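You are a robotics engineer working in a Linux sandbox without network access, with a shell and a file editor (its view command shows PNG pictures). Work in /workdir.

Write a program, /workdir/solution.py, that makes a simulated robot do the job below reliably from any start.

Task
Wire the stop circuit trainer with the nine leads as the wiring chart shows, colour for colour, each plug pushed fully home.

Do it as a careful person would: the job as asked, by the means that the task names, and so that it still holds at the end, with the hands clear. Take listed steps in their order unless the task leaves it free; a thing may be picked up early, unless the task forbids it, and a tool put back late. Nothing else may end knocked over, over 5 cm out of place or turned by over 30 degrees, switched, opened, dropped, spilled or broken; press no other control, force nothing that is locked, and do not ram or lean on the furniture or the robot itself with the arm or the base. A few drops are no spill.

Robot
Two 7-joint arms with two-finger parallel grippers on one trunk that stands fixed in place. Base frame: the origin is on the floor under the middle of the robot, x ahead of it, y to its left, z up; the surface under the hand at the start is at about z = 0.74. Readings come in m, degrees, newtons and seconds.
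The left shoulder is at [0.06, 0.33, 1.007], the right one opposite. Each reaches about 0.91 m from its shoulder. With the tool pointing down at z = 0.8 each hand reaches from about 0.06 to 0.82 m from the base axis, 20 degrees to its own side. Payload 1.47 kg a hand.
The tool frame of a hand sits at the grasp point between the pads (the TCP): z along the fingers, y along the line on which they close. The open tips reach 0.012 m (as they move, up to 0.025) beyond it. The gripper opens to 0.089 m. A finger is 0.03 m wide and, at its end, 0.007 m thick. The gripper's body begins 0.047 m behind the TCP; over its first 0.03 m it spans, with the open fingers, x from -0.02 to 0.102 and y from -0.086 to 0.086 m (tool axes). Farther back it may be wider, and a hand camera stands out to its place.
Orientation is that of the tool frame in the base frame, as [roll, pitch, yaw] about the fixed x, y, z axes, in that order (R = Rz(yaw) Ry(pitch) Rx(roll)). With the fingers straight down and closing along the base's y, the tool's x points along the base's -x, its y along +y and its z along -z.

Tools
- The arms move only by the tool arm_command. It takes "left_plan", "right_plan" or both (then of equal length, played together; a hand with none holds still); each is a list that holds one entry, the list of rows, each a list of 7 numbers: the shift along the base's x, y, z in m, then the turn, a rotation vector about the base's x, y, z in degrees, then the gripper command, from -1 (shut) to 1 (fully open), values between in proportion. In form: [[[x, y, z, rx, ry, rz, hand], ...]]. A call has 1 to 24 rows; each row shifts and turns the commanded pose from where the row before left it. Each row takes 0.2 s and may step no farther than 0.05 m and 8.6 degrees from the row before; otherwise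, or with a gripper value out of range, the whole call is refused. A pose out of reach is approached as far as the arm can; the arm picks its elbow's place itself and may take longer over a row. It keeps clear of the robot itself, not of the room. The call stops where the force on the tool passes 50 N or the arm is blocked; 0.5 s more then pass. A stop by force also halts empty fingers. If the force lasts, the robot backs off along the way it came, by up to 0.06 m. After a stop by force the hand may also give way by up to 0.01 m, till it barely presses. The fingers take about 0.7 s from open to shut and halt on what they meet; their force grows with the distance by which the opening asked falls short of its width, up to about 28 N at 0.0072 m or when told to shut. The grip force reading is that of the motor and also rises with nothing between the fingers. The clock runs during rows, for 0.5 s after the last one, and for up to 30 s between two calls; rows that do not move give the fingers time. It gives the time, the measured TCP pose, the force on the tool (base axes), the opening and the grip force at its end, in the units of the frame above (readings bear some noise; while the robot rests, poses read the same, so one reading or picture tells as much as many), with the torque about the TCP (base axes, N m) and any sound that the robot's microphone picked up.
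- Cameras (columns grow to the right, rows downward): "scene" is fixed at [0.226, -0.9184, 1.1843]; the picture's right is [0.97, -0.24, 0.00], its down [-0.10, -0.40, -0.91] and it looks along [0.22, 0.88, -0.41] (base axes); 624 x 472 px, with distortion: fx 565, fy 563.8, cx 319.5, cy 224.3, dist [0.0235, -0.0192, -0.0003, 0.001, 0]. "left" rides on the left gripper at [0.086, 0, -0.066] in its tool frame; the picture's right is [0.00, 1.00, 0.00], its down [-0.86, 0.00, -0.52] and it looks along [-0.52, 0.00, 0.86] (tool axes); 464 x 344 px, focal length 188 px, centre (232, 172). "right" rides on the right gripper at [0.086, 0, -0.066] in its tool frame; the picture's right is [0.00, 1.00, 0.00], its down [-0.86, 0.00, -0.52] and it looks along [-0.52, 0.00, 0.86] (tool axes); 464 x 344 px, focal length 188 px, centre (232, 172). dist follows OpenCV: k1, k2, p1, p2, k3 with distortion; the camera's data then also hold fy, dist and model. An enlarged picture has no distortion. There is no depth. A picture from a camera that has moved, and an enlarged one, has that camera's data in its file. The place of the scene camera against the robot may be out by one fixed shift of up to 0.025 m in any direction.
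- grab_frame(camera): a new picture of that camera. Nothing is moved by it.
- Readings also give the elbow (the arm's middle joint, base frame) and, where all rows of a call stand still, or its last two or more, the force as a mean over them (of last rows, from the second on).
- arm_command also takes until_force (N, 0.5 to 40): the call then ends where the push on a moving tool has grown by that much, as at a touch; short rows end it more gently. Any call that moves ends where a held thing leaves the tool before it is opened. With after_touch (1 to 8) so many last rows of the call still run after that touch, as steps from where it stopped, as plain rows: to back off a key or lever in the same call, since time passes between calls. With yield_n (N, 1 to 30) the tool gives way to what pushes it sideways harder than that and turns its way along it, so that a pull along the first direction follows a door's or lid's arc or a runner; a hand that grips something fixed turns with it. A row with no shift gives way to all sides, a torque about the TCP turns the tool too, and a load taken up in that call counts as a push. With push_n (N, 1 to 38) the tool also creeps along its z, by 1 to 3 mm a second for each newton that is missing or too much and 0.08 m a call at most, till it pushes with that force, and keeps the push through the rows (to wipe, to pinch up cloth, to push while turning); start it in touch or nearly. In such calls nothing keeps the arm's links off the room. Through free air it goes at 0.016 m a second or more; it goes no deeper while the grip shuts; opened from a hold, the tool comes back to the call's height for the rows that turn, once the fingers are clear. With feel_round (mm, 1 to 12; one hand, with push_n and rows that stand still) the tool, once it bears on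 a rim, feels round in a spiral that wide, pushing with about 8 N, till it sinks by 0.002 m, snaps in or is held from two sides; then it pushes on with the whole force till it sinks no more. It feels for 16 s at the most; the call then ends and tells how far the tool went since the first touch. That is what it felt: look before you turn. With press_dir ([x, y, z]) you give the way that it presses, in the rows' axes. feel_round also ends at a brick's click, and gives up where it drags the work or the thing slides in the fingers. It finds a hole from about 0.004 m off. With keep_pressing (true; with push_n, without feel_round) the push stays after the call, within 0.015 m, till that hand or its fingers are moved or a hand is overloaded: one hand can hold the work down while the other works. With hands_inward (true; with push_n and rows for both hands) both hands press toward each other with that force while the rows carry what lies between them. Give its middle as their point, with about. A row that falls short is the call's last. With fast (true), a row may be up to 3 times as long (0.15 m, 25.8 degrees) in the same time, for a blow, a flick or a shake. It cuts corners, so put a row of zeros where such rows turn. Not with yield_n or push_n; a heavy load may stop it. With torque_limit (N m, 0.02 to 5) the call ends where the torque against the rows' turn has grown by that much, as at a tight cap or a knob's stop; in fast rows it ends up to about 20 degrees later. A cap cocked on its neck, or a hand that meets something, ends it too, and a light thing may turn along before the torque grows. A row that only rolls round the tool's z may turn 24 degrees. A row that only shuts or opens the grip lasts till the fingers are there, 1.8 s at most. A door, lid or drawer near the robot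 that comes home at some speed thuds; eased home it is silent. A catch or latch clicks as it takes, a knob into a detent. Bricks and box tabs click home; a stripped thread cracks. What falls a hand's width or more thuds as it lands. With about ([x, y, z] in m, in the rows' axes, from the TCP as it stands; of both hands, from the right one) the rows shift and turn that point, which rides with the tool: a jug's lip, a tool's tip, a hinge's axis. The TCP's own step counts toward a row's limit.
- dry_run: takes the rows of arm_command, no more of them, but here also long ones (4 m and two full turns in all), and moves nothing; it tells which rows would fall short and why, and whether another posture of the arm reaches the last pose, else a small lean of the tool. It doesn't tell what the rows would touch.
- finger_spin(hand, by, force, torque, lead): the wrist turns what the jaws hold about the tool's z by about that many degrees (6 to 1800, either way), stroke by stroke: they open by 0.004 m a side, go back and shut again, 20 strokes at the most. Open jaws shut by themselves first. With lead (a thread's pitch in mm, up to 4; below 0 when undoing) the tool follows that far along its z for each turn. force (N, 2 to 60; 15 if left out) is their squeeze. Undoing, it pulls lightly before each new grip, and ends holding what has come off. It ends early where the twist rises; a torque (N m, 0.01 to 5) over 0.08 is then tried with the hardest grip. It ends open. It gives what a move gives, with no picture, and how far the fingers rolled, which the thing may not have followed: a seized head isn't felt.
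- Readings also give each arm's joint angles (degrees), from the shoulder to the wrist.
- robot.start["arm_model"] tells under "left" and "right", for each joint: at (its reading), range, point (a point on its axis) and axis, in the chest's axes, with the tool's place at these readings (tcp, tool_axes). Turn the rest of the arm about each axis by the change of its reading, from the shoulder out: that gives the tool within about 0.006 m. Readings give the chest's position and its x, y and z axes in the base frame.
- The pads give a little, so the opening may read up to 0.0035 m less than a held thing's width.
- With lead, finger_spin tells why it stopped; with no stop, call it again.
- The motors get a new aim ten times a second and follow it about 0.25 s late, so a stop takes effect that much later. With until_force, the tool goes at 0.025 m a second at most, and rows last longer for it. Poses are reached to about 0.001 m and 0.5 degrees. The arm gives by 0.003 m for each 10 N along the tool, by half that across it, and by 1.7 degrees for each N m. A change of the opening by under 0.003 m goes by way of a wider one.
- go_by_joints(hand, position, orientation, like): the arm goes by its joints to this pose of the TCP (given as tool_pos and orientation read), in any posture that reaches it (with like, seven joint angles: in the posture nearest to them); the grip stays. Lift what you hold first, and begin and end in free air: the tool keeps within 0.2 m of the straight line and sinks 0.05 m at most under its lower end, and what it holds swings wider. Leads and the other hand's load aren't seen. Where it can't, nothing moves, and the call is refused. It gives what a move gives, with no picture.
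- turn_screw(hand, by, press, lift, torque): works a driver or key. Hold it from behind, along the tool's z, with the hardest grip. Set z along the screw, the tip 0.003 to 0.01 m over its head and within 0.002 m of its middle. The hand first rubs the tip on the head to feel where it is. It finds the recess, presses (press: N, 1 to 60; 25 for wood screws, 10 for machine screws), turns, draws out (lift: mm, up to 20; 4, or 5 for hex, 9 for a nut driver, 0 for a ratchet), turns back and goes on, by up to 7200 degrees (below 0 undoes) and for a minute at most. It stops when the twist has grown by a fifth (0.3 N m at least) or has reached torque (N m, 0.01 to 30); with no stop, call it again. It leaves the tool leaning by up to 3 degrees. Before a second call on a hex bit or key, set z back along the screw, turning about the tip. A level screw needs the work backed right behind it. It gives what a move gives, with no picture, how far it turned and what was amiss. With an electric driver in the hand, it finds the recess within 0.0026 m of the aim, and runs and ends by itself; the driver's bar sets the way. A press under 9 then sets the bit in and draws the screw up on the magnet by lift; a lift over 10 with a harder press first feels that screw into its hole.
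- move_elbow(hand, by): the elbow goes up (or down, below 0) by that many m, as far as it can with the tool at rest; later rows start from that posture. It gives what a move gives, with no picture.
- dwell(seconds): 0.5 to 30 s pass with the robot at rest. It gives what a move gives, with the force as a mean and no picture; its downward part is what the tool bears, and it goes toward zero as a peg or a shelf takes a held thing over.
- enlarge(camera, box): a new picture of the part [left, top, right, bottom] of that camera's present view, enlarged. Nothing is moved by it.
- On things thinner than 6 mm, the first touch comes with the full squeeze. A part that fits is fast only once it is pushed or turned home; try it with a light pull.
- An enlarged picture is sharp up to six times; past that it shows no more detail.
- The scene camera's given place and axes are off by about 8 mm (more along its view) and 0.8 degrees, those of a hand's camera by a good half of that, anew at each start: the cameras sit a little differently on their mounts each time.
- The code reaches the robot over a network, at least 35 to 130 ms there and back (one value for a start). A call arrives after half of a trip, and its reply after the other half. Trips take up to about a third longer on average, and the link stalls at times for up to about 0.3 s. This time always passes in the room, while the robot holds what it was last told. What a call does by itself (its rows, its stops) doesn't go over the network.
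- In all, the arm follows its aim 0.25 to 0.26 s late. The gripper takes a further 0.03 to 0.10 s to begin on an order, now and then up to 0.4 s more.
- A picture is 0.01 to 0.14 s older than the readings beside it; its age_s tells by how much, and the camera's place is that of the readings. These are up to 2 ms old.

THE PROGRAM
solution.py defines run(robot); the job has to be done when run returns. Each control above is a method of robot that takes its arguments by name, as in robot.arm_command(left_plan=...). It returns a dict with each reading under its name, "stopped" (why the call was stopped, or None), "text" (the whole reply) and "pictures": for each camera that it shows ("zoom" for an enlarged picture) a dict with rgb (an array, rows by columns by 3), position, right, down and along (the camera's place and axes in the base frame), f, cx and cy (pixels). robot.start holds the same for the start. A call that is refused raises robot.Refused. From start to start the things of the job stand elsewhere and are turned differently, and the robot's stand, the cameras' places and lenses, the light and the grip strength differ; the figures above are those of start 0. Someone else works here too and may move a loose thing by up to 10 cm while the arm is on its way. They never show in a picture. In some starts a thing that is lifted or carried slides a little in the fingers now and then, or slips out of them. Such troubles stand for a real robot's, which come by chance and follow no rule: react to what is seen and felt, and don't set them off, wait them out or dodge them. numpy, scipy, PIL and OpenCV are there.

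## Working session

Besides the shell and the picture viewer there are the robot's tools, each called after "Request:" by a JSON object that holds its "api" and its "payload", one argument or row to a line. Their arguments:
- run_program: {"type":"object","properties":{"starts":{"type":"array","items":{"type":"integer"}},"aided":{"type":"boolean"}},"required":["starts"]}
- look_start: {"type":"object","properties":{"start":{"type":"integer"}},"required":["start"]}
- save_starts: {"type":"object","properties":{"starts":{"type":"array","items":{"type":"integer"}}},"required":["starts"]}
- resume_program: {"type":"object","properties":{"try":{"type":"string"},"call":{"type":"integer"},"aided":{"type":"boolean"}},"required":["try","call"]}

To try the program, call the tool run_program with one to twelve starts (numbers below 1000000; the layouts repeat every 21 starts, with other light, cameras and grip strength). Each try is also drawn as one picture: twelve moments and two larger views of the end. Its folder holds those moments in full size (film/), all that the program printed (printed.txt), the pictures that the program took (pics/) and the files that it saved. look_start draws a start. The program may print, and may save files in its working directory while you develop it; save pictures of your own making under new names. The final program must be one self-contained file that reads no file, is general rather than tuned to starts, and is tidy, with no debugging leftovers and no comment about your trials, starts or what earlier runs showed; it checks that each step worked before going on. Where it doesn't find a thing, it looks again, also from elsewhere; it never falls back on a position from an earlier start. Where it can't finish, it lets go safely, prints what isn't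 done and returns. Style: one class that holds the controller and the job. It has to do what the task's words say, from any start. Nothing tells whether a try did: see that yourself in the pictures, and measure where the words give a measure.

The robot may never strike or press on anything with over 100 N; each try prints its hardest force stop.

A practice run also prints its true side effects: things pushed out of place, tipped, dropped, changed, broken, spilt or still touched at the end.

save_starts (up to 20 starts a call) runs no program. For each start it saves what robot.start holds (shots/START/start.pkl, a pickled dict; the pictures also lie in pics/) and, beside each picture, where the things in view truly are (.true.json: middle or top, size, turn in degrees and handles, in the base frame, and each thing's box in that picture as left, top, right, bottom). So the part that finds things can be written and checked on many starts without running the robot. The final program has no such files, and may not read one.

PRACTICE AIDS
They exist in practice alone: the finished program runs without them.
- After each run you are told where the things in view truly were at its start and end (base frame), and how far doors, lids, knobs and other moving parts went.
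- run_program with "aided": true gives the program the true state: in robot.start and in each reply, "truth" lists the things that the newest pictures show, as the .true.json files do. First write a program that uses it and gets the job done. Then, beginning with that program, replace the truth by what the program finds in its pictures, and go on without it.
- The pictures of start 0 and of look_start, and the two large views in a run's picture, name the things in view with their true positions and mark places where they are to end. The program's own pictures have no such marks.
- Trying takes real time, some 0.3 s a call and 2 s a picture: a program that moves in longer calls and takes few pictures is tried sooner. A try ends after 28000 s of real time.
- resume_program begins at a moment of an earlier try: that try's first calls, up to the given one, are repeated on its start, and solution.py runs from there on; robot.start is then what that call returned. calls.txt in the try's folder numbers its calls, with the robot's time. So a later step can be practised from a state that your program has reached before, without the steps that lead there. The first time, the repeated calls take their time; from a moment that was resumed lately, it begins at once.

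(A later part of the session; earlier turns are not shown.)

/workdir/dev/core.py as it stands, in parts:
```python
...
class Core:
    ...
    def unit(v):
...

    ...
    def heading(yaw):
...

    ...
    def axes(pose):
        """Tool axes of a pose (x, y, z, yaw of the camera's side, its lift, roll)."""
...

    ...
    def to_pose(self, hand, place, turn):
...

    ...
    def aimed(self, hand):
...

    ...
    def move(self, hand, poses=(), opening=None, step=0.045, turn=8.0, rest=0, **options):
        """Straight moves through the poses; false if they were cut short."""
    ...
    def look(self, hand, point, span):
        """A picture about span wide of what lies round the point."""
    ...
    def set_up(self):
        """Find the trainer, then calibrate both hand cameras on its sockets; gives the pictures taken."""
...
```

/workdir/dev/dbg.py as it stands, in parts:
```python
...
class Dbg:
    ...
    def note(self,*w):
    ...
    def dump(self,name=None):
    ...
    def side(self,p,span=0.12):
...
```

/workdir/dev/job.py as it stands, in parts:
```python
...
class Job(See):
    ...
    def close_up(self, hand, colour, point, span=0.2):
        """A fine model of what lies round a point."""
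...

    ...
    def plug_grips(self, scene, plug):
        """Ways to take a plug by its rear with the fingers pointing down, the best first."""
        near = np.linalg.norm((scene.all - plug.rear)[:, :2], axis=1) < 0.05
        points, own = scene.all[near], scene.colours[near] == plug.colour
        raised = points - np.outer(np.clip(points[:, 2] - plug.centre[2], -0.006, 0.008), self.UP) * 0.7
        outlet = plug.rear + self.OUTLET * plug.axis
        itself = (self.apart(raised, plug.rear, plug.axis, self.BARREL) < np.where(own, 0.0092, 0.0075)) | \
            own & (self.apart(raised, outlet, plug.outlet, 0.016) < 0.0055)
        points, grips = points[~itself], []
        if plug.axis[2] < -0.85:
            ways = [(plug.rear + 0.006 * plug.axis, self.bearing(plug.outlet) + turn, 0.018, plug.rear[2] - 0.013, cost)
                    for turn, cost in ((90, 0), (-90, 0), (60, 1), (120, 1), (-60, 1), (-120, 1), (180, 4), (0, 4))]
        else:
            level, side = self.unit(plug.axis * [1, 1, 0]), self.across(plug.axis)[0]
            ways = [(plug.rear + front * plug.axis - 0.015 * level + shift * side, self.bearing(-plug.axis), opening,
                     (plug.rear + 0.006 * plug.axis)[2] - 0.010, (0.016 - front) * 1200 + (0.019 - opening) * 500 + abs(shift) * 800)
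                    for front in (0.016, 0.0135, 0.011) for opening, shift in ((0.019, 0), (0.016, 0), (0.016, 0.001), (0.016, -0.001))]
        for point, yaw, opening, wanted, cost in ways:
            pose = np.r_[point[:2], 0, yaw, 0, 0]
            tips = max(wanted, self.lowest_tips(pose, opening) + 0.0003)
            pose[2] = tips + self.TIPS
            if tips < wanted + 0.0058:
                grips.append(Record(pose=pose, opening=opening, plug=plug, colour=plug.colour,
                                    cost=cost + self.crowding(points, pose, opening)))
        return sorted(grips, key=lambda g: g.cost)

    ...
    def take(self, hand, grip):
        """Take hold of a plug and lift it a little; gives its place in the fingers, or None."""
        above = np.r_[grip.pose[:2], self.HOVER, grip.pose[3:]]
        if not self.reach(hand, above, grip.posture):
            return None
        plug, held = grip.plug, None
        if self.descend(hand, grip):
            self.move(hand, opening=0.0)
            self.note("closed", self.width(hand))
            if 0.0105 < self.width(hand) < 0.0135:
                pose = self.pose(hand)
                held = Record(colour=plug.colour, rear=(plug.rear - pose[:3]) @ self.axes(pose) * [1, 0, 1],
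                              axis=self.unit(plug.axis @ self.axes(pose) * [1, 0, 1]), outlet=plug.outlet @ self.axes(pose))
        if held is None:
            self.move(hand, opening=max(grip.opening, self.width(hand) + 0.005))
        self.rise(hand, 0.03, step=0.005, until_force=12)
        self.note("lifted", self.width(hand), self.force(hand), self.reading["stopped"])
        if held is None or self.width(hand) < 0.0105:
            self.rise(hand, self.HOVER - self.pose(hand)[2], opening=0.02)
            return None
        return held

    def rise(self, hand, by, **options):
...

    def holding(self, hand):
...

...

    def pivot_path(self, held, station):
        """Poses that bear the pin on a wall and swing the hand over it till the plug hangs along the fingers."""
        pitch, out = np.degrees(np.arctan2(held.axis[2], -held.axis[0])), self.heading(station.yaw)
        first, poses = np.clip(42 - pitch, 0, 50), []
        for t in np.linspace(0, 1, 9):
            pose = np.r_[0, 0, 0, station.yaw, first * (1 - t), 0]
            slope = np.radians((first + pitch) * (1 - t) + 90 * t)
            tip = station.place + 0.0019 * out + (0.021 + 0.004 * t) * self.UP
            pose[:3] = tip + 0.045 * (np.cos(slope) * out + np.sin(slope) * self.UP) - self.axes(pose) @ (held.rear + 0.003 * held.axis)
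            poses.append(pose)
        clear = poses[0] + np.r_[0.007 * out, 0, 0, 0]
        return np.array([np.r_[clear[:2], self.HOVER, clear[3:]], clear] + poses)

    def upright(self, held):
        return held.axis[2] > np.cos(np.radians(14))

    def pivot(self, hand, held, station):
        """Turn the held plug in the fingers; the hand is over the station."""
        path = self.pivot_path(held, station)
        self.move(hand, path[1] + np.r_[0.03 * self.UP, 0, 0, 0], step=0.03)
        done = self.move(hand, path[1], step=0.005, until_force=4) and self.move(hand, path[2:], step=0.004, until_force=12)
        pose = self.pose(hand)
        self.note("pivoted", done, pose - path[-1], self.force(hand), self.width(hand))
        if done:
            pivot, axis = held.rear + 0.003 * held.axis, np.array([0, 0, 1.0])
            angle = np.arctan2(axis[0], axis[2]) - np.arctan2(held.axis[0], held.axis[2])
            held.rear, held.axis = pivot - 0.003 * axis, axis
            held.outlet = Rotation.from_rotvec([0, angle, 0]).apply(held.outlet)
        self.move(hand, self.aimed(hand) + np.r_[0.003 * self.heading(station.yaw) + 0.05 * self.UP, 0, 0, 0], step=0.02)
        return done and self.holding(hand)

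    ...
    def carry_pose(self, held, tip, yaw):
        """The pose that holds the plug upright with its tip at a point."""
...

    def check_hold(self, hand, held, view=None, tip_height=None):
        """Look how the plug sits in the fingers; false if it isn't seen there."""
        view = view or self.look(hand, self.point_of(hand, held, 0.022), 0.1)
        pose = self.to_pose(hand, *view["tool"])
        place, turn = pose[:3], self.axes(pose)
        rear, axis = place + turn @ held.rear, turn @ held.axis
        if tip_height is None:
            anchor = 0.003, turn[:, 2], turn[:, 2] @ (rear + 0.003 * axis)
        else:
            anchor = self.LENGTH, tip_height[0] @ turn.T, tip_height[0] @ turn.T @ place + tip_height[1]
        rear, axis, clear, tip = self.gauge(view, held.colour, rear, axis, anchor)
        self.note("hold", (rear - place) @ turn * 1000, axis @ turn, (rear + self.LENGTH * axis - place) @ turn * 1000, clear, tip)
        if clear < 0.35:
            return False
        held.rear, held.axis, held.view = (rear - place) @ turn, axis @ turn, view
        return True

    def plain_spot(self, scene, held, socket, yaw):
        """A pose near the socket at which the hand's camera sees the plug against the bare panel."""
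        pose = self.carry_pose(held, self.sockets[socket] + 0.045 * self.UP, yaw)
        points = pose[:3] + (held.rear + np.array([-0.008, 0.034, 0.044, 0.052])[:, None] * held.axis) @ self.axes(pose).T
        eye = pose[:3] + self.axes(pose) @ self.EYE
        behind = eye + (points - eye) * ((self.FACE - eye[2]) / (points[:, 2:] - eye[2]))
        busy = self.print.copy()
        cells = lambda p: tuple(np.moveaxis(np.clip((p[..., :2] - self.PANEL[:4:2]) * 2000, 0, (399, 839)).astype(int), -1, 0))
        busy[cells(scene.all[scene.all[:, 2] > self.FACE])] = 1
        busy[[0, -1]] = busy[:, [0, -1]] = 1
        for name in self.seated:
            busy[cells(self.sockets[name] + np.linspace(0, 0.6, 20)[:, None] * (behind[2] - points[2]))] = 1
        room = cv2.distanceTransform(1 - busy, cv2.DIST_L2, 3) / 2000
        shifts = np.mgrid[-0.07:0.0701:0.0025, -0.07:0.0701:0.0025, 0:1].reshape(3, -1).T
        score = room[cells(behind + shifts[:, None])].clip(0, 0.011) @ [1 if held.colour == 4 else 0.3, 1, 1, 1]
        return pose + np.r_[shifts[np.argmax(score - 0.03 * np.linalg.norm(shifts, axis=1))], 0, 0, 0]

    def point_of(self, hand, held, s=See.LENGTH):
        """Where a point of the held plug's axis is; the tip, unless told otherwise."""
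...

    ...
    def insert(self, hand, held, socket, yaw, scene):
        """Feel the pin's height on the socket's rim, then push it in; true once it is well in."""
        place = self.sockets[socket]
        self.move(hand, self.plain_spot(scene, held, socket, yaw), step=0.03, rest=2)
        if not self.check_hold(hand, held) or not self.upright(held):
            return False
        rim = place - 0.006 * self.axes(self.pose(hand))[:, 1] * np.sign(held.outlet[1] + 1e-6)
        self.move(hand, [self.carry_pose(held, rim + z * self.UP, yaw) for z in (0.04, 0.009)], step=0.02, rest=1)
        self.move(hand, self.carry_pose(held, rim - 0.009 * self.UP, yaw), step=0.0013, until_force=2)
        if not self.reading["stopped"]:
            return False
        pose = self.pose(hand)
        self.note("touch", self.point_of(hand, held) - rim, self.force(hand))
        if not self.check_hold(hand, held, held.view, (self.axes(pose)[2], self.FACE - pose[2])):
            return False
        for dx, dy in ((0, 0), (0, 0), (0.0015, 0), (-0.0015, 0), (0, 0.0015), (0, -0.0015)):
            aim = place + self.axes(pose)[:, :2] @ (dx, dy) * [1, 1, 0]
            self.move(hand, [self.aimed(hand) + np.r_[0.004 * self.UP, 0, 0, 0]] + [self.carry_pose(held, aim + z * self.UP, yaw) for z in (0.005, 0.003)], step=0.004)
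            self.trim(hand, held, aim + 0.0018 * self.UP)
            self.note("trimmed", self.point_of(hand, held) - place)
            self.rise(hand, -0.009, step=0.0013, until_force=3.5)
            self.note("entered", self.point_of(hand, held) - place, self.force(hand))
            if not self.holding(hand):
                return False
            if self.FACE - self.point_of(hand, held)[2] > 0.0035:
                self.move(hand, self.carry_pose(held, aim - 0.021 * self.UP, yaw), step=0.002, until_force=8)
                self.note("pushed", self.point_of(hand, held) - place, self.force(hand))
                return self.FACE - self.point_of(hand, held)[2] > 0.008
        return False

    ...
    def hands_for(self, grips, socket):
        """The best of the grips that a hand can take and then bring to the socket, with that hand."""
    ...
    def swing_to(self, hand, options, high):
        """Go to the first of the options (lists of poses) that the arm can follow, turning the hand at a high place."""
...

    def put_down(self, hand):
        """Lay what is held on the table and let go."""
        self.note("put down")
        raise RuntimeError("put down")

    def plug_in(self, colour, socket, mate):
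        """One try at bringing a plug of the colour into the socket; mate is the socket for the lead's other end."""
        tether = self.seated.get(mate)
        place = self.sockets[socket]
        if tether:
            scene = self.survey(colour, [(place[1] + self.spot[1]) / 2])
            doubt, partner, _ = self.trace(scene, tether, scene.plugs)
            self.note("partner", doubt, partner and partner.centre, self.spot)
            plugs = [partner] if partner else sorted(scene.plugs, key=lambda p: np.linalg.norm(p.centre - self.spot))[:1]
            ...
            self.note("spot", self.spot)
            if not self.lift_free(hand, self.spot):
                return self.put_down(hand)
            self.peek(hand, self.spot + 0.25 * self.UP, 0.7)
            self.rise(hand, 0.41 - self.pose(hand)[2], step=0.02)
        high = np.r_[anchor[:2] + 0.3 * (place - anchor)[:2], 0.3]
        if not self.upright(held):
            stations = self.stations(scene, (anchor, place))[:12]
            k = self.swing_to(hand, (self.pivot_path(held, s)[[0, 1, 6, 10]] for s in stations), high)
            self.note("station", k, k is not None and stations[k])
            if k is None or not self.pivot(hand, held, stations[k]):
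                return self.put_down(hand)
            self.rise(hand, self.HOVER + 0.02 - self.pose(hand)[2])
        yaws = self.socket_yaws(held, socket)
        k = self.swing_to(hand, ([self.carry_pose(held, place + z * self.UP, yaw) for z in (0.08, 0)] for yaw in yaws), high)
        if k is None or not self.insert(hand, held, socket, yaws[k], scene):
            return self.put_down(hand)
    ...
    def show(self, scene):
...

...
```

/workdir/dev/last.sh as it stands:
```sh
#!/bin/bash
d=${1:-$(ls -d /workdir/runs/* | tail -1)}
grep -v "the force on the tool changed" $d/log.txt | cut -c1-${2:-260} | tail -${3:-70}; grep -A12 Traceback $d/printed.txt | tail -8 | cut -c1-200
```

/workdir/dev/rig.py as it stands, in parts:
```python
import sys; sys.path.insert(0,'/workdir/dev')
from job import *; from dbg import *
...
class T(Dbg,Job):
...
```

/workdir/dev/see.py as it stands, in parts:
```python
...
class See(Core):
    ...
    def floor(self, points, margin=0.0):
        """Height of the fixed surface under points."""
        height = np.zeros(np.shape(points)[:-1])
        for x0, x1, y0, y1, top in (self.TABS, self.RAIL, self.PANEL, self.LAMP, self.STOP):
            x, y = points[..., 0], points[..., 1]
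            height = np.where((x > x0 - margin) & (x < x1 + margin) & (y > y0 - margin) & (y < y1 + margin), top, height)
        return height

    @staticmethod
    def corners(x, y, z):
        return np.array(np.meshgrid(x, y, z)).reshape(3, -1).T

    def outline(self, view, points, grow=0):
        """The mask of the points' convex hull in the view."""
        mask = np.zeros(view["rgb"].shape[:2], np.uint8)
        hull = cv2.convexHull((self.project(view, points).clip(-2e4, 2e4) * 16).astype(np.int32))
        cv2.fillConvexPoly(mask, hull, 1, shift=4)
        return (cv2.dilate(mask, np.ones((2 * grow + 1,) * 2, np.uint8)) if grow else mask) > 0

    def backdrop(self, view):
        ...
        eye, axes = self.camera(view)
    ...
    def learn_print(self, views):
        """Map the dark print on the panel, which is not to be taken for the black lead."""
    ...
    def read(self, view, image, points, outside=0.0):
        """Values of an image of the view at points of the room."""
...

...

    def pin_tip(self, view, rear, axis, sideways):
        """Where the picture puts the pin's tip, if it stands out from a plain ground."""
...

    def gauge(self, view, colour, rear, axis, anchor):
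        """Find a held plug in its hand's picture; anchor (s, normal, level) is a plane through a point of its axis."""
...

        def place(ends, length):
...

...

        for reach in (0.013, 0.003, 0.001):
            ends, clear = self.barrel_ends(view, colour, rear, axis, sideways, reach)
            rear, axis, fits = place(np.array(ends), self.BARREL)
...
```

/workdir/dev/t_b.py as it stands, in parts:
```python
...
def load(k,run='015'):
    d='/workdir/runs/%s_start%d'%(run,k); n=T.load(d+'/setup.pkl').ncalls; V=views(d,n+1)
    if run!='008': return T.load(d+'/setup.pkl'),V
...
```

View /workdir/pics/a.png

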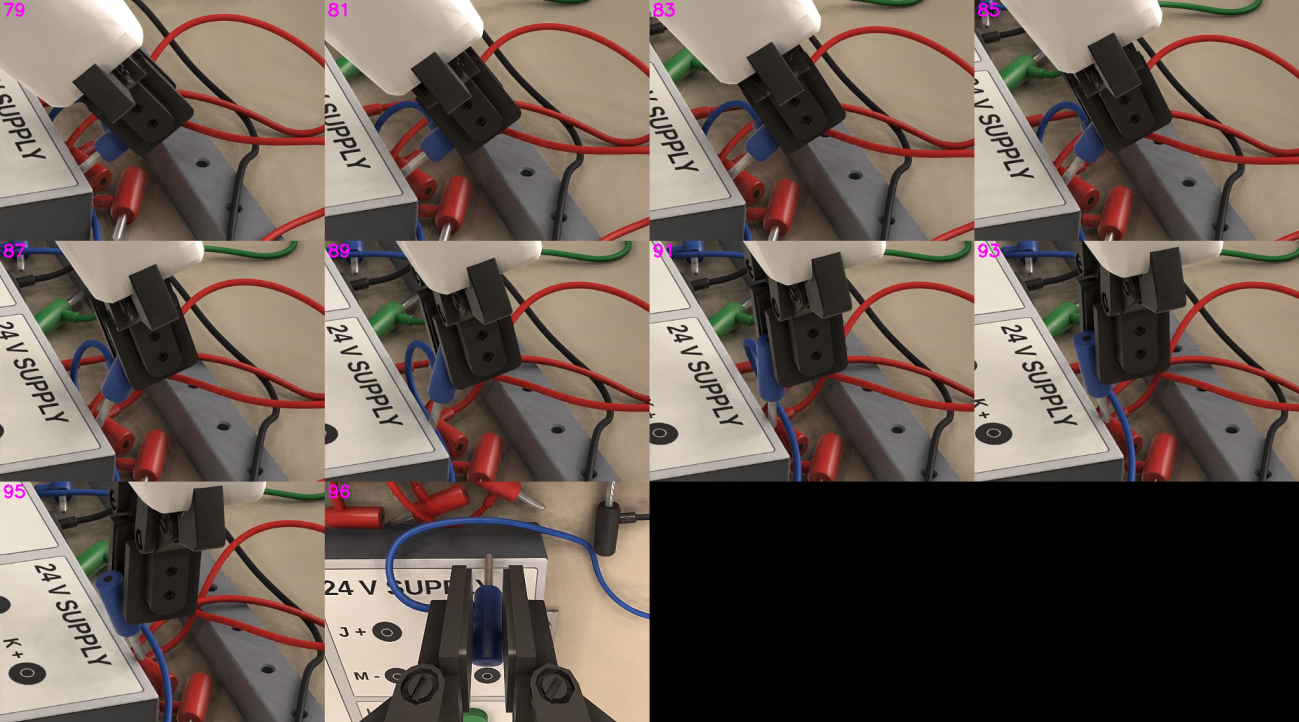

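```bash
cd /workdir/dev
python - <<'E'
p='see.py'; s=open(p).read()
s=s.replace('''    def pin_tip(''','''    def barrel_run(self, view, colour, rear, axis, sideways):
        """A first guess at a held barrel's ends: those of the longest broad stretch of its colour between the fingers."""
        centre = rear + 0.015 * axis
        up = self.unit(np.cross(centre - view["eye"], sideways))
        up, steps = up * np.sign(up @ axis), np.arange(-0.04, 0.04, 0.0005)
        probes = centre + steps[:, None, None] * up + np.array([-0.0028, 0.0028])[:, None] * sideways
        like = self.read(view, view["like"][colour], probes) * (self.read(view, view["hidden"], probes, 9.0) < 1)
        runs, n = ndimage.label(ndimage.binary_closing(like.min(1) > 0.5, np.ones(4)))
        if not n:
            return [rear, rear + self.BARREL * axis]
        run = steps[runs == 1 + np.argmax(np.bincount(runs)[1:])]
        inset = min(0.0035, 0.3 * np.ptp(run))
        return [end + (at - (end - centre) @ up) * up for end, at in ((rear, run[0] + inset), (rear + self.BARREL * axis, run[-1] - inset))]

    def pin_tip(''')
s=s.replace("        for reach in (0.013, 0.003, 0.001):\n","        rear, axis, fits = place(np.array(self.barrel_run(view, colour, rear, axis, sideways)), self.BARREL)\n        for reach in (0.005, 0.002, 0.001):\n")
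open(p,'w').write(s)
p='job.py'; s=open(p).read()
i=s.index("    def pivot_path("); j=s.index("    def upright(")
s=s[:i]+'''    TILT, FRONTS, PIVOT = 52, (0.013, 0.011), 0.005

    def pivot_path(self, held, station):
        """Poses that bear the pin on a wall and swing the hand over it till the plug hangs along the fingers."""
        pitch, out = np.degrees(np.arctan2(held.axis[2], -held.axis[0])), self.heading(station.yaw)
        first, poses = np.clip(self.TILT - pitch, 0, 55), []
        for turned in np.linspace(pitch, 90, 10):
            slope = np.radians(min(first + turned, 84 + turned / 15))
            pose = np.r_[0, 0, 0, station.yaw, np.degrees(slope) - turned, 0]
            tip = station.place + 0.0019 * out + (0.02 + 0.004 * turned / 90) * self.UP
            lever = (self.LENGTH - self.PIVOT) * (np.cos(slope) * out + np.sin(slope) * self.UP)
            pose[:3] = tip + lever - self.axes(pose) @ (held.rear + self.PIVOT * held.axis)
            poses.append(pose)
        clear = poses[0] + np.r_[0.007 * out, 0, 0, 0]
        return np.array([np.r_[clear[:2], self.HOVER, clear[3:]], clear] + poses)

'''+s[j:]
s=s.replace('''        if done:
            pivot, axis = held.rear + 0.003 * held.axis, np.array([0, 0, 1.0])
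            angle = np.arctan2(axis[0], axis[2]) - np.arctan2(held.axis[0], held.axis[2])
            held.rear, held.axis = pivot - 0.003 * axis, axis
            held.outlet = Rotation.from_rotvec([0, angle, 0]).apply(held.outlet)
''','''        if done:
            out, turn = self.heading(station.yaw), self.axes(pose)
            held.anchor = 0.044, out @ turn, out @ (station.place - pose[:3]) + 0.0019
            held.rear = held.rear + self.PIVOT * (held.axis - self.UP)
            self.swing(held, self.UP)
''')
s=s.replace('''    def pivot(self''','''    @staticmethod
    def swing(held, axis):
        """Note that the held plug has turned between the pads."""
        angle = np.arctan2(axis[0], axis[2]) - np.arctan2(held.axis[0], held.axis[2])
        held.axis, held.outlet = axis, Rotation.from_rotvec([0, angle, 0]).apply(held.outlet)

    def pivot(self''')
i=s.index("    def check_hold("); j=s.index("    def plain_spot(")
s=s[:i]+'''    def check_hold(self, hand, held, view=None):
        """Look how the plug sits in the fingers; false if it isn't seen there."""
        view = view or self.look(hand, self.point_of(hand, held, 0.018), 0.115)
        pose = self.to_pose(hand, *view["tool"])
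        place, turn, (s, normal, level) = pose[:3], self.axes(pose), held.anchor
        anchor = s, turn @ normal, turn @ normal @ place + level
        rear, axis, clear, tip = self.gauge(view, held.colour, place + turn @ held.rear, turn @ held.axis, anchor)
        self.note("hold", ((rear - place) @ turn * 1000).round(1), "angle", np.degrees(np.arcsin((axis @ turn)[:2])).round(1),
                  "tip", ((rear + self.LENGTH * axis - place) @ turn * 1000).round(1), round(clear, 2), tip)
        if clear < 0.35:
            return False
        held.rear, held.view = (rear - place) @ turn, view
        self.swing(held, axis @ turn)
        return True

'''+s[j:]
s=s.replace('''        if not self.check_hold(hand, held, held.view, (self.axes(pose)[2], self.FACE - pose[2])):''','''        held.anchor = self.LENGTH, self.axes(pose)[2], self.FACE - pose[2]
        if not self.check_hold(hand, held, held.view):''')
s=s.replace('''outlet=plug.outlet @ self.axes(pose))
''','''outlet=plug.outlet @ self.axes(pose))
                held.anchor = self.PIVOT, self.UP, (held.rear + self.PIVOT * held.axis)[2]
''')
s=s.replace("(0.016 - front) * 1200","(self.FRONTS[0] - front) * 1200").replace("for front in (0.016, 0.0135, 0.011)","for front in self.FRONTS")
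i=s.index("    def put_down("); j=s.index("    def plug_in(")
s=s[:i]+'''    def put_down(self, hand, spot=None):
        """Lay what is held on the table and let go."""
        self.note("put down")
        spot = self.spot if spot is None else spot
        self.rise(hand, max(0, self.HOVER - self.pose(hand)[2]), step=0.02)
        yaws = self.aimed(hand)[3] + np.array([0, 45, -45, 90, -90, 135, -135, 180])
        if self.holding(hand) and self.swing_to(hand, ([np.r_[spot[:2], z, yaw, 0, 0] for z in (0.11, 0.03)] for yaw in yaws), np.r_[spot[:2], 0.25]) is not None:
            self.rise(hand, 0.08 - self.aimed(hand)[2])
            self.rise(hand, -0.05, step=0.004, until_force=2)
        self.move(hand, opening=0.04)
        self.rise(hand, self.HOVER - self.pose(hand)[2], step=0.03)
        return False

'''+s[j:]
s=s.replace("self.pivot_path(held, s)[[0, 1, 6, 10]]","self.pivot_path(held, s)[[0, 1, 6, 11]]")
open(p,'w').write(s)
E
cat > ../solution.py <<'E'
import sys; sys.path.insert(0,'/workdir/dev')
from rig import *
def run(robot):
    s=T(robot); s.seated={}; k=int(os.getcwd().split('start')[-1])
    s.learn_print(s.set_up()); s.dump('setup.pkl')
    h='right'; c=2; s.spot=np.array([-0.05,-0.36,0])
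    try:
      for n,(s.TILT,f) in enumerate([(52,.013),(52,.011),(42,.011),(52,.015),(42,.013),(52,.009),(52,.013),(52,.011)]):
        s.FRONTS=(f,); s.note('=====',s.TILT,f)
        sc=s.close_up(h,c,s.spot,0.36); s.show(sc)
        g=s.hands_for([g for p in sc.plugs if p.quality>0.6 for g in s.plug_grips(sc,p)],'N')
        if not g: s.note('no grip'); continue
        s.note(g.hand,g.cost,g.opening)
        held=s.take(h,g)
        if not held: continue
        s.check_hold(h,held); s.rise(h,0.1)
        st=Record(place=np.array([-0.11,-0.255,0]),yaw=-90)
        if s.swing_to(h,[s.pivot_path(held,st)[[0,1,6,11]]],np.array([-0.1,-0.3,0.25])) is not None and s.pivot(h,held,st):
            s.move(h,s.carry_pose(held,np.array([-0.08,-0.125,0.07]),-90),rest=1); s.side(s.point_of(h,held,0.01),0.1)
            if s.check_hold(h,held):
                s.move(h,s.carry_pose(held,np.array([-0.08,-0.125,0.045]),-90))
                s.rise(h,-0.025,step=0.0015,until_force=2); P=s.pose(h); held.anchor=s.LENGTH,s.axes(P)[2],s.FACE-P[2]
                s.check_hold(h,held,held.view)
        s.put_down(h)
    except Exception: s.note(traceback.format_exc())
    s.dump('end.pkl')
E
```

```text
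(no output)
```

Request:
{"api": "run_program", "payload": {
  "starts": [1,4]
}}

```text
start 1: the program ran to its end; ended at 327 s after 217 calls; force stops 0; side effects: none; picture: runs/022_start1/film.png
truly, at the start (base frame, m): yellow lead middle [0.659, 0.391, 0.746]; yellow plug middle [0.785, 0.367, 0.746], turned -55.0 degrees; yellow plug middle [0.577, 0.285, 0.746], turned 4.0 degrees; yellow lead middle [0.616, 0.322, 0.751]; yellow plug middle [0.545, 0.416, 0.746], turned 83.0 degrees; yellow plug middle [0.554, 0.339, 0.746], turned 82.0 degrees; green lead middle [0.672, 0.37, 0.752]; green plug middle [0.747, 0.459, 0.746], turned 80.0 degrees; green plug middle [0.639, 0.408, 0.745], turned -62.0 degrees; green lead middle [0.75, 0.067, 0.753]; green plug middle [0.694, 0.145, 0.768], turned -90.0 degrees; green plug middle [0.66, 0.003, 0.747], turned -52.0 degrees; black lead middle [0.695, -0.092, 0.758]; black plug middle [0.644, 0.04, 0.747], turned -5.0 degrees; black plug middle [0.638, -0.186, 0.747], turned -93.0 degrees; blue lead middle [0.67, 0.096, 0.765]
truly, at the end (base frame, m): yellow lead middle [0.659, 0.391, 0.746]; yellow plug middle [0.785, 0.367, 0.746], turned -55.0 degrees; yellow plug middle [0.577, 0.285, 0.746], turned 4.0 degrees; yellow lead middle [0.616, 0.322, 0.751]; yellow plug middle [0.545, 0.416, 0.746], turned 83.0 degrees; yellow plug middle [0.554, 0.339, 0.746], turned 82.0 degrees; green lead middle [0.672, 0.37, 0.752]; green plug middle [0.747, 0.459, 0.746], turned 80.0 degrees; green plug middle [0.639, 0.408, 0.745], turned -62.0 degrees; green lead middle [0.75, 0.067, 0.753]; green plug middle [0.694, 0.145, 0.768], turned -90.0 degrees; green plug middle [0.66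, 0.003, 0.747], turned -52.0 degrees; black lead middle [0.695, -0.092, 0.758]; black plug middle [0.638, -0.186, 0.747], turned -93.0 degrees; blue lead middle [0.67, 0.096, 0.765]; blue plug middle [0.645, 0.194, 0.747], turned 140.0 degrees

start 4: the program ran to its end; ended at 252 s after 166 calls; force stops 0; side effects: none; picture: runs/022_start4/film.png
truly, at the start (base frame, m): yellow lead middle [0.528, 0.392, 0.746]; yellow plug middle [0.514, 0.467, 0.746], turned -99.0 degrees; yellow plug middle [0.568, 0.45, 0.746], turned 169.0 degrees; yellow lead middle [0.41, 0.293, 0.764]; yellow plug middle [0.455, 0.39, 0.746], turned -61.0 degrees; yellow plug middle [0.467, 0.217, 0.746], turned 8.0 degrees; green lead middle [0.519, 0.168, 0.758]; green plug middle [0.45, 0.177, 0.747], turned 2.0 degrees; green plug middle [0.439, 0.073, 0.764], turned -33.0 degrees; green lead middle [0.5, 0.17, 0.76]; green plug middle [0.478, 0.113, 0.768], turned -49.0 degrees; green plug middle [0.465, 0.266, 0.746], turned 6.0 degrees; black lead middle [0.491, 0.263, 0.756]; black plug middle [0.393, 0.291, 0.746], turned 97.0 degrees; black plug middle [0.479, 0.328, 0.768], turned -77.0 degrees; blue lead middle [0.356, -0.258, 0.751]
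truly, at the end (base frame, m): yellow lead middle [0.528, 0.392, 0.746]; yellow plug middle [0.514, 0.467, 0.746], turned -99.0 degrees; yellow plug middle [0.568, 0.45, 0.746], turned 169.0 degrees; yellow lead middle [0.41, 0.293, 0.764]; yellow plug middle [0.455, 0.39, 0.746], turned -61.0 degrees; yellow plug middle [0.467, 0.217, 0.746], turned 8.0 degrees; green lead middle [0.519, 0.168, 0.758]; green plug middle [0.45, 0.177, 0.747], turned 2.0 degrees; green plug middle [0.439, 0.073, 0.764], turned -33.0 degrees; green lead middle [0.5, 0.17, 0.76]; green plug middle [0.478, 0.113, 0.768], turned -49.0 degrees; green plug middle [0.465, 0.266, 0.746], turned 6.0 degrees; black lead middle [0.491, 0.263, 0.756]; black plug middle [0.393, 0.291, 0.746], turned 97.0 degrees; black plug middle [0.479, 0.328, 0.768], turned -77.0 degrees; blue lead middle [0.353, -0.258, 0.749]
/workdir/dev/see.py:390: RuntimeWarning: Mean of empty slice.
  if end < 16 or not 0.0025 < np.median(width[:end]) < 0.0052 or width[end + 2:end + 8].mean() > 0.0007:
  ret = ret.dtype.type(ret / rcount)
```

```bash
cd /workdir; for k in 1 4; do dev/last.sh runs/022_start$k 150 200 | grep -E "=====|hold|pivoted|no grip|Error|closed|descended" | cut -c21-; done
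```

```text
===== 52 0.013
descended [ 0.0013 -0.0003  0.0042  0.1439 -0.     -0.2   ] [-1.1001  0.0991  0.8   ]
descended [ 0.0015  0.     -0.0001 -0.3561 -0.      0.3   ] [-0.1998 -0.2002  0.8   ]
closed 0.0119
hold [-2.5  0.4 18.9] angle [-88.5   0.9] tip [-50.4   1.1  19.9] 0.49 False
pivoted True [-0.0003 -0.0013  0.0005 -0.1554  0.1     0.2   ] [-0.2979 -2.7002 -1.9   ] 0.0119
hold [-14.4   0.6  12.7] angle [ 7.2 -1.4] tip [-8.4 -0.5 60.3] 0.55 False
hold [-14.2   0.7  12.2] angle [ 8.5 -1.7] tip [-7.2 -0.7 59.6] 0.56 False
===== 52 0.011
descended [ 0.0005 -0.0007  0.009   0.1328 -0.1     0.    ] [ 0.5002 -0.1996  0.7   ]
descended [ 0.0008 -0.0008  0.0064  0.1328 -0.2     0.    ] [-0.5002  0.2996  0.8   ]
descended [ 0.     -0.0003  0.0035 -0.2672  0.3     0.1   ] [-0.3999 -0.1003  1.5   ]
===== 42 0.011
descended [0.0006 0.0001 0.0034 0.2455 0.1    0.1   ] [-0.2997 -0.4002  1.5   ]
descended [ 0.0006  0.0003  0.0034 -0.2545  0.1     0.1   ] [-0.5002  0.1996  1.1   ]
descended [ 0.001   0.0004  0.0033  0.2455 -0.3    -0.1   ] [0.1991 1.1002 1.2   ]
===== 52 0.015
descended [ 0.0008 -0.0003  0.0033 -0.2059 -0.1    -0.1   ] [0.2995 0.7002 1.4   ]
descended [ 0.0002  0.0003  0.0032  0.2941 -0.     -0.1   ] [-0.4999 -0.1004  1.6   ]
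descended [ 0.0003 -0.0005  0.0034 -0.2059  0.3     0.2   ] [-0.4004  0.4997  1.1   ]
===== 42 0.013
descended [ 0.0006 -0.0001  0.0031  0.2104 -0.      0.    ] [ 0.1005 -0.6999  0.6   ]
descended [ 0.0008 -0.0002  0.0031 -0.0896 -0.1     0.    ] [-0.0995 -0.7001  0.6   ]
descended [ 0.0008  0.0001  0.0031 -0.1896 -0.1     0.    ] [-0.5002  0.1996  0.8   ]
===== 52 0.009
descended [ 0.001   0.0008  0.0033  0.1815 -0.      0.    ] [-0.0002  0.3     0.7   ]
descended [-0.0003  0.0002  0.0031 -0.2185 -0.1     0.    ] [-0.2999 -0.1002  1.    ]
descended [-0.0001  0.0001  0.0031 -0.2185 -0.1     0.    ] [-0.0998 -0.3001  0.3   ]
===== 52 0.013
descended [-0.0001 -0.0008  0.003   0.2158 -0.1     0.    ] [ 0.4998  0.2004 -0.2   ]
descended [-0.0003 -0.0006  0.0031 -0.2842 -0.1     0.    ] [-1.2005  0.5991  0.9   ]
descended [ 0.0001 -0.0003  0.0031  0.2158  0.3     0.2   ] [-0.5    -0.0004  1.2   ]
===== 52 0.011
descended [ 0.0006  0.0008  0.0031  0.0418  0.     -0.1   ] [-0.3001  0.0998  1.2   ]
descended [ 0.0008  0.0005  0.0031  0.0418 -0.      0.    ] [-0.1998 -0.2002  1.    ]
descended [-0.0002 -0.0003  0.0033  0.0418 -0.      0.    ] [ 0.8004 -0.4994  0.5   ]
===== 52 0.013
descended [ 0.0006 -0.0002  0.0058  0.1143 -0.      0.    ] [ 0.3  0.6 -0.1]
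descended [ 0.0003  0.0003 -0.0004  0.1143 -0.      0.    ] [-1.   0.7  0.8]
closed 0.0123
hold [-16.    0.1  23.9] angle [15.5  5.4] tip [ -3.2   4.7 -22.2] 0.45 True
===== 52 0.011
descended [-0.0013  0.0009  0.0027 -0.2181 -0.2     0.    ] [-1.1  0.4  1.2]
descended [-0.0004  0.001   0.0029  0.1819  0.3    -0.1   ] [-1.  -0.6  1.7]
descended [-0.      0.0008  0.0026  0.1819 -0.1    -0.1   ] [-0.4 -0.1  1.7]
===== 42 0.011
descended [ 0.0008 -0.      0.0028 -0.0563 -0.      0.1   ] [ 0.1 -0.6  1.1]
descended [ 0.0007  0.0009  0.0028 -0.0563 -0.      0.1   ] [ 0.1 -0.9  1.7]
descended [ 0.001   0.0005  0.0025 -0.0563 -0.2    -0.4   ] [0.3 0.1 1.1]
===== 52 0.015
descended [-0.0004  0.0005  0.0026 -0.0547  0.1     0.    ] [-0.9  0.4  1.5]
descended [-0.0002  0.0005  0.0028 -0.0547  0.1     0.    ] [-0.1 -0.4  0.9]
descended [ 0.0009  0.0006  0.0029 -0.0547  0.1     0.    ] [0.6 0.4 0.3]
===== 42 0.013
===== 52 0.009
===== 52 0.013
descended [-0.0002 -0.0008  0.0028  0.0941 -0.      0.    ] [-1.2  0.5  1.6]
descended [-0.0001 -0.0008  0.003   0.0941 -0.      0.    ] [ 0.1  0.2 -0.2]
descended [-0.0001 -0.0006  0.0027  0.0941  0.1    -0.    ] [-0.   0.4  2.7]
===== 52 0.011
```

```bash
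cd /workdir; wc -l dev/*.py; cat solution.py
```

```text
  486 dev/core.py
   43 dev/dbg.py
   31 dev/ex.py
    9 dev/geo.py
  447 dev/job.py
   27 dev/kin.py
   11 dev/mont.py
   11 dev/mosaic.py
   12 dev/rig.py
  416 dev/see.py
    9 dev/show.py
    6 dev/t_a.py
   28 dev/t_b.py
   14 dev/t_c.py
   15 dev/t_d.py
   12 dev/t_e.py
   29 dev/vis.py
 1606 total
import sys; sys.path.insert(0,'/workdir/dev')
from rig import *
def run(robot):
    s=T(robot); s.seated={}; k=int(os.getcwd().split('start')[-1])
    s.learn_print(s.set_up()); s.dump('setup.pkl')
    h='right'; c=2; s.spot=np.array([-0.05,-0.36,0])
    try:
      for n,(s.TILT,f) in enumerate([(52,.013),(52,.011),(42,.011),(52,.015),(42,.013),(52,.009),(52,.013),(52,.011)]):
        s.FRONTS=(f,); s.note('=====',s.TILT,f)
        sc=s.close_up(h,c,s.spot,0.36); s.show(sc)
        g=s.hands_for([g for p in sc.plugs if p.quality>0.6 for g in s.plug_grips(sc,p)],'N')
        if not g: s.note('no grip'); continue
        s.note(g.hand,g.cost,g.opening)
        held=s.take(h,g)
        if not held: continue
        s.check_hold(h,held); s.rise(h,0.1)
        st=Record(place=np.array([-0.11,-0.255,0]),yaw=-90)
        if s.swing_to(h,[s.pivot_path(held,st)[[0,1,6,11]]],np.array([-0.1,-0.3,0.25])) is not None and s.pivot(h,held,st):
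            s.move(h,s.carry_pose(held,np.array([-0.08,-0.125,0.07]),-90),rest=1); s.side(s.point_of(h,held,0.01),0.1)
            if s.check_hold(h,held):
                s.move(h,s.carry_pose(held,np.array([-0.08,-0.125,0.045]),-90))
                s.rise(h,-0.025,step=0.0015,until_force=2); P=s.pose(h); held.anchor=s.LENGTH,s.axes(P)[2],s.FACE-P[2]
                s.check_hold(h,held,held.view)
        s.put_down(h)
    except Exception: s.note(traceback.format_exc())
    s.dump('end.pkl')
```

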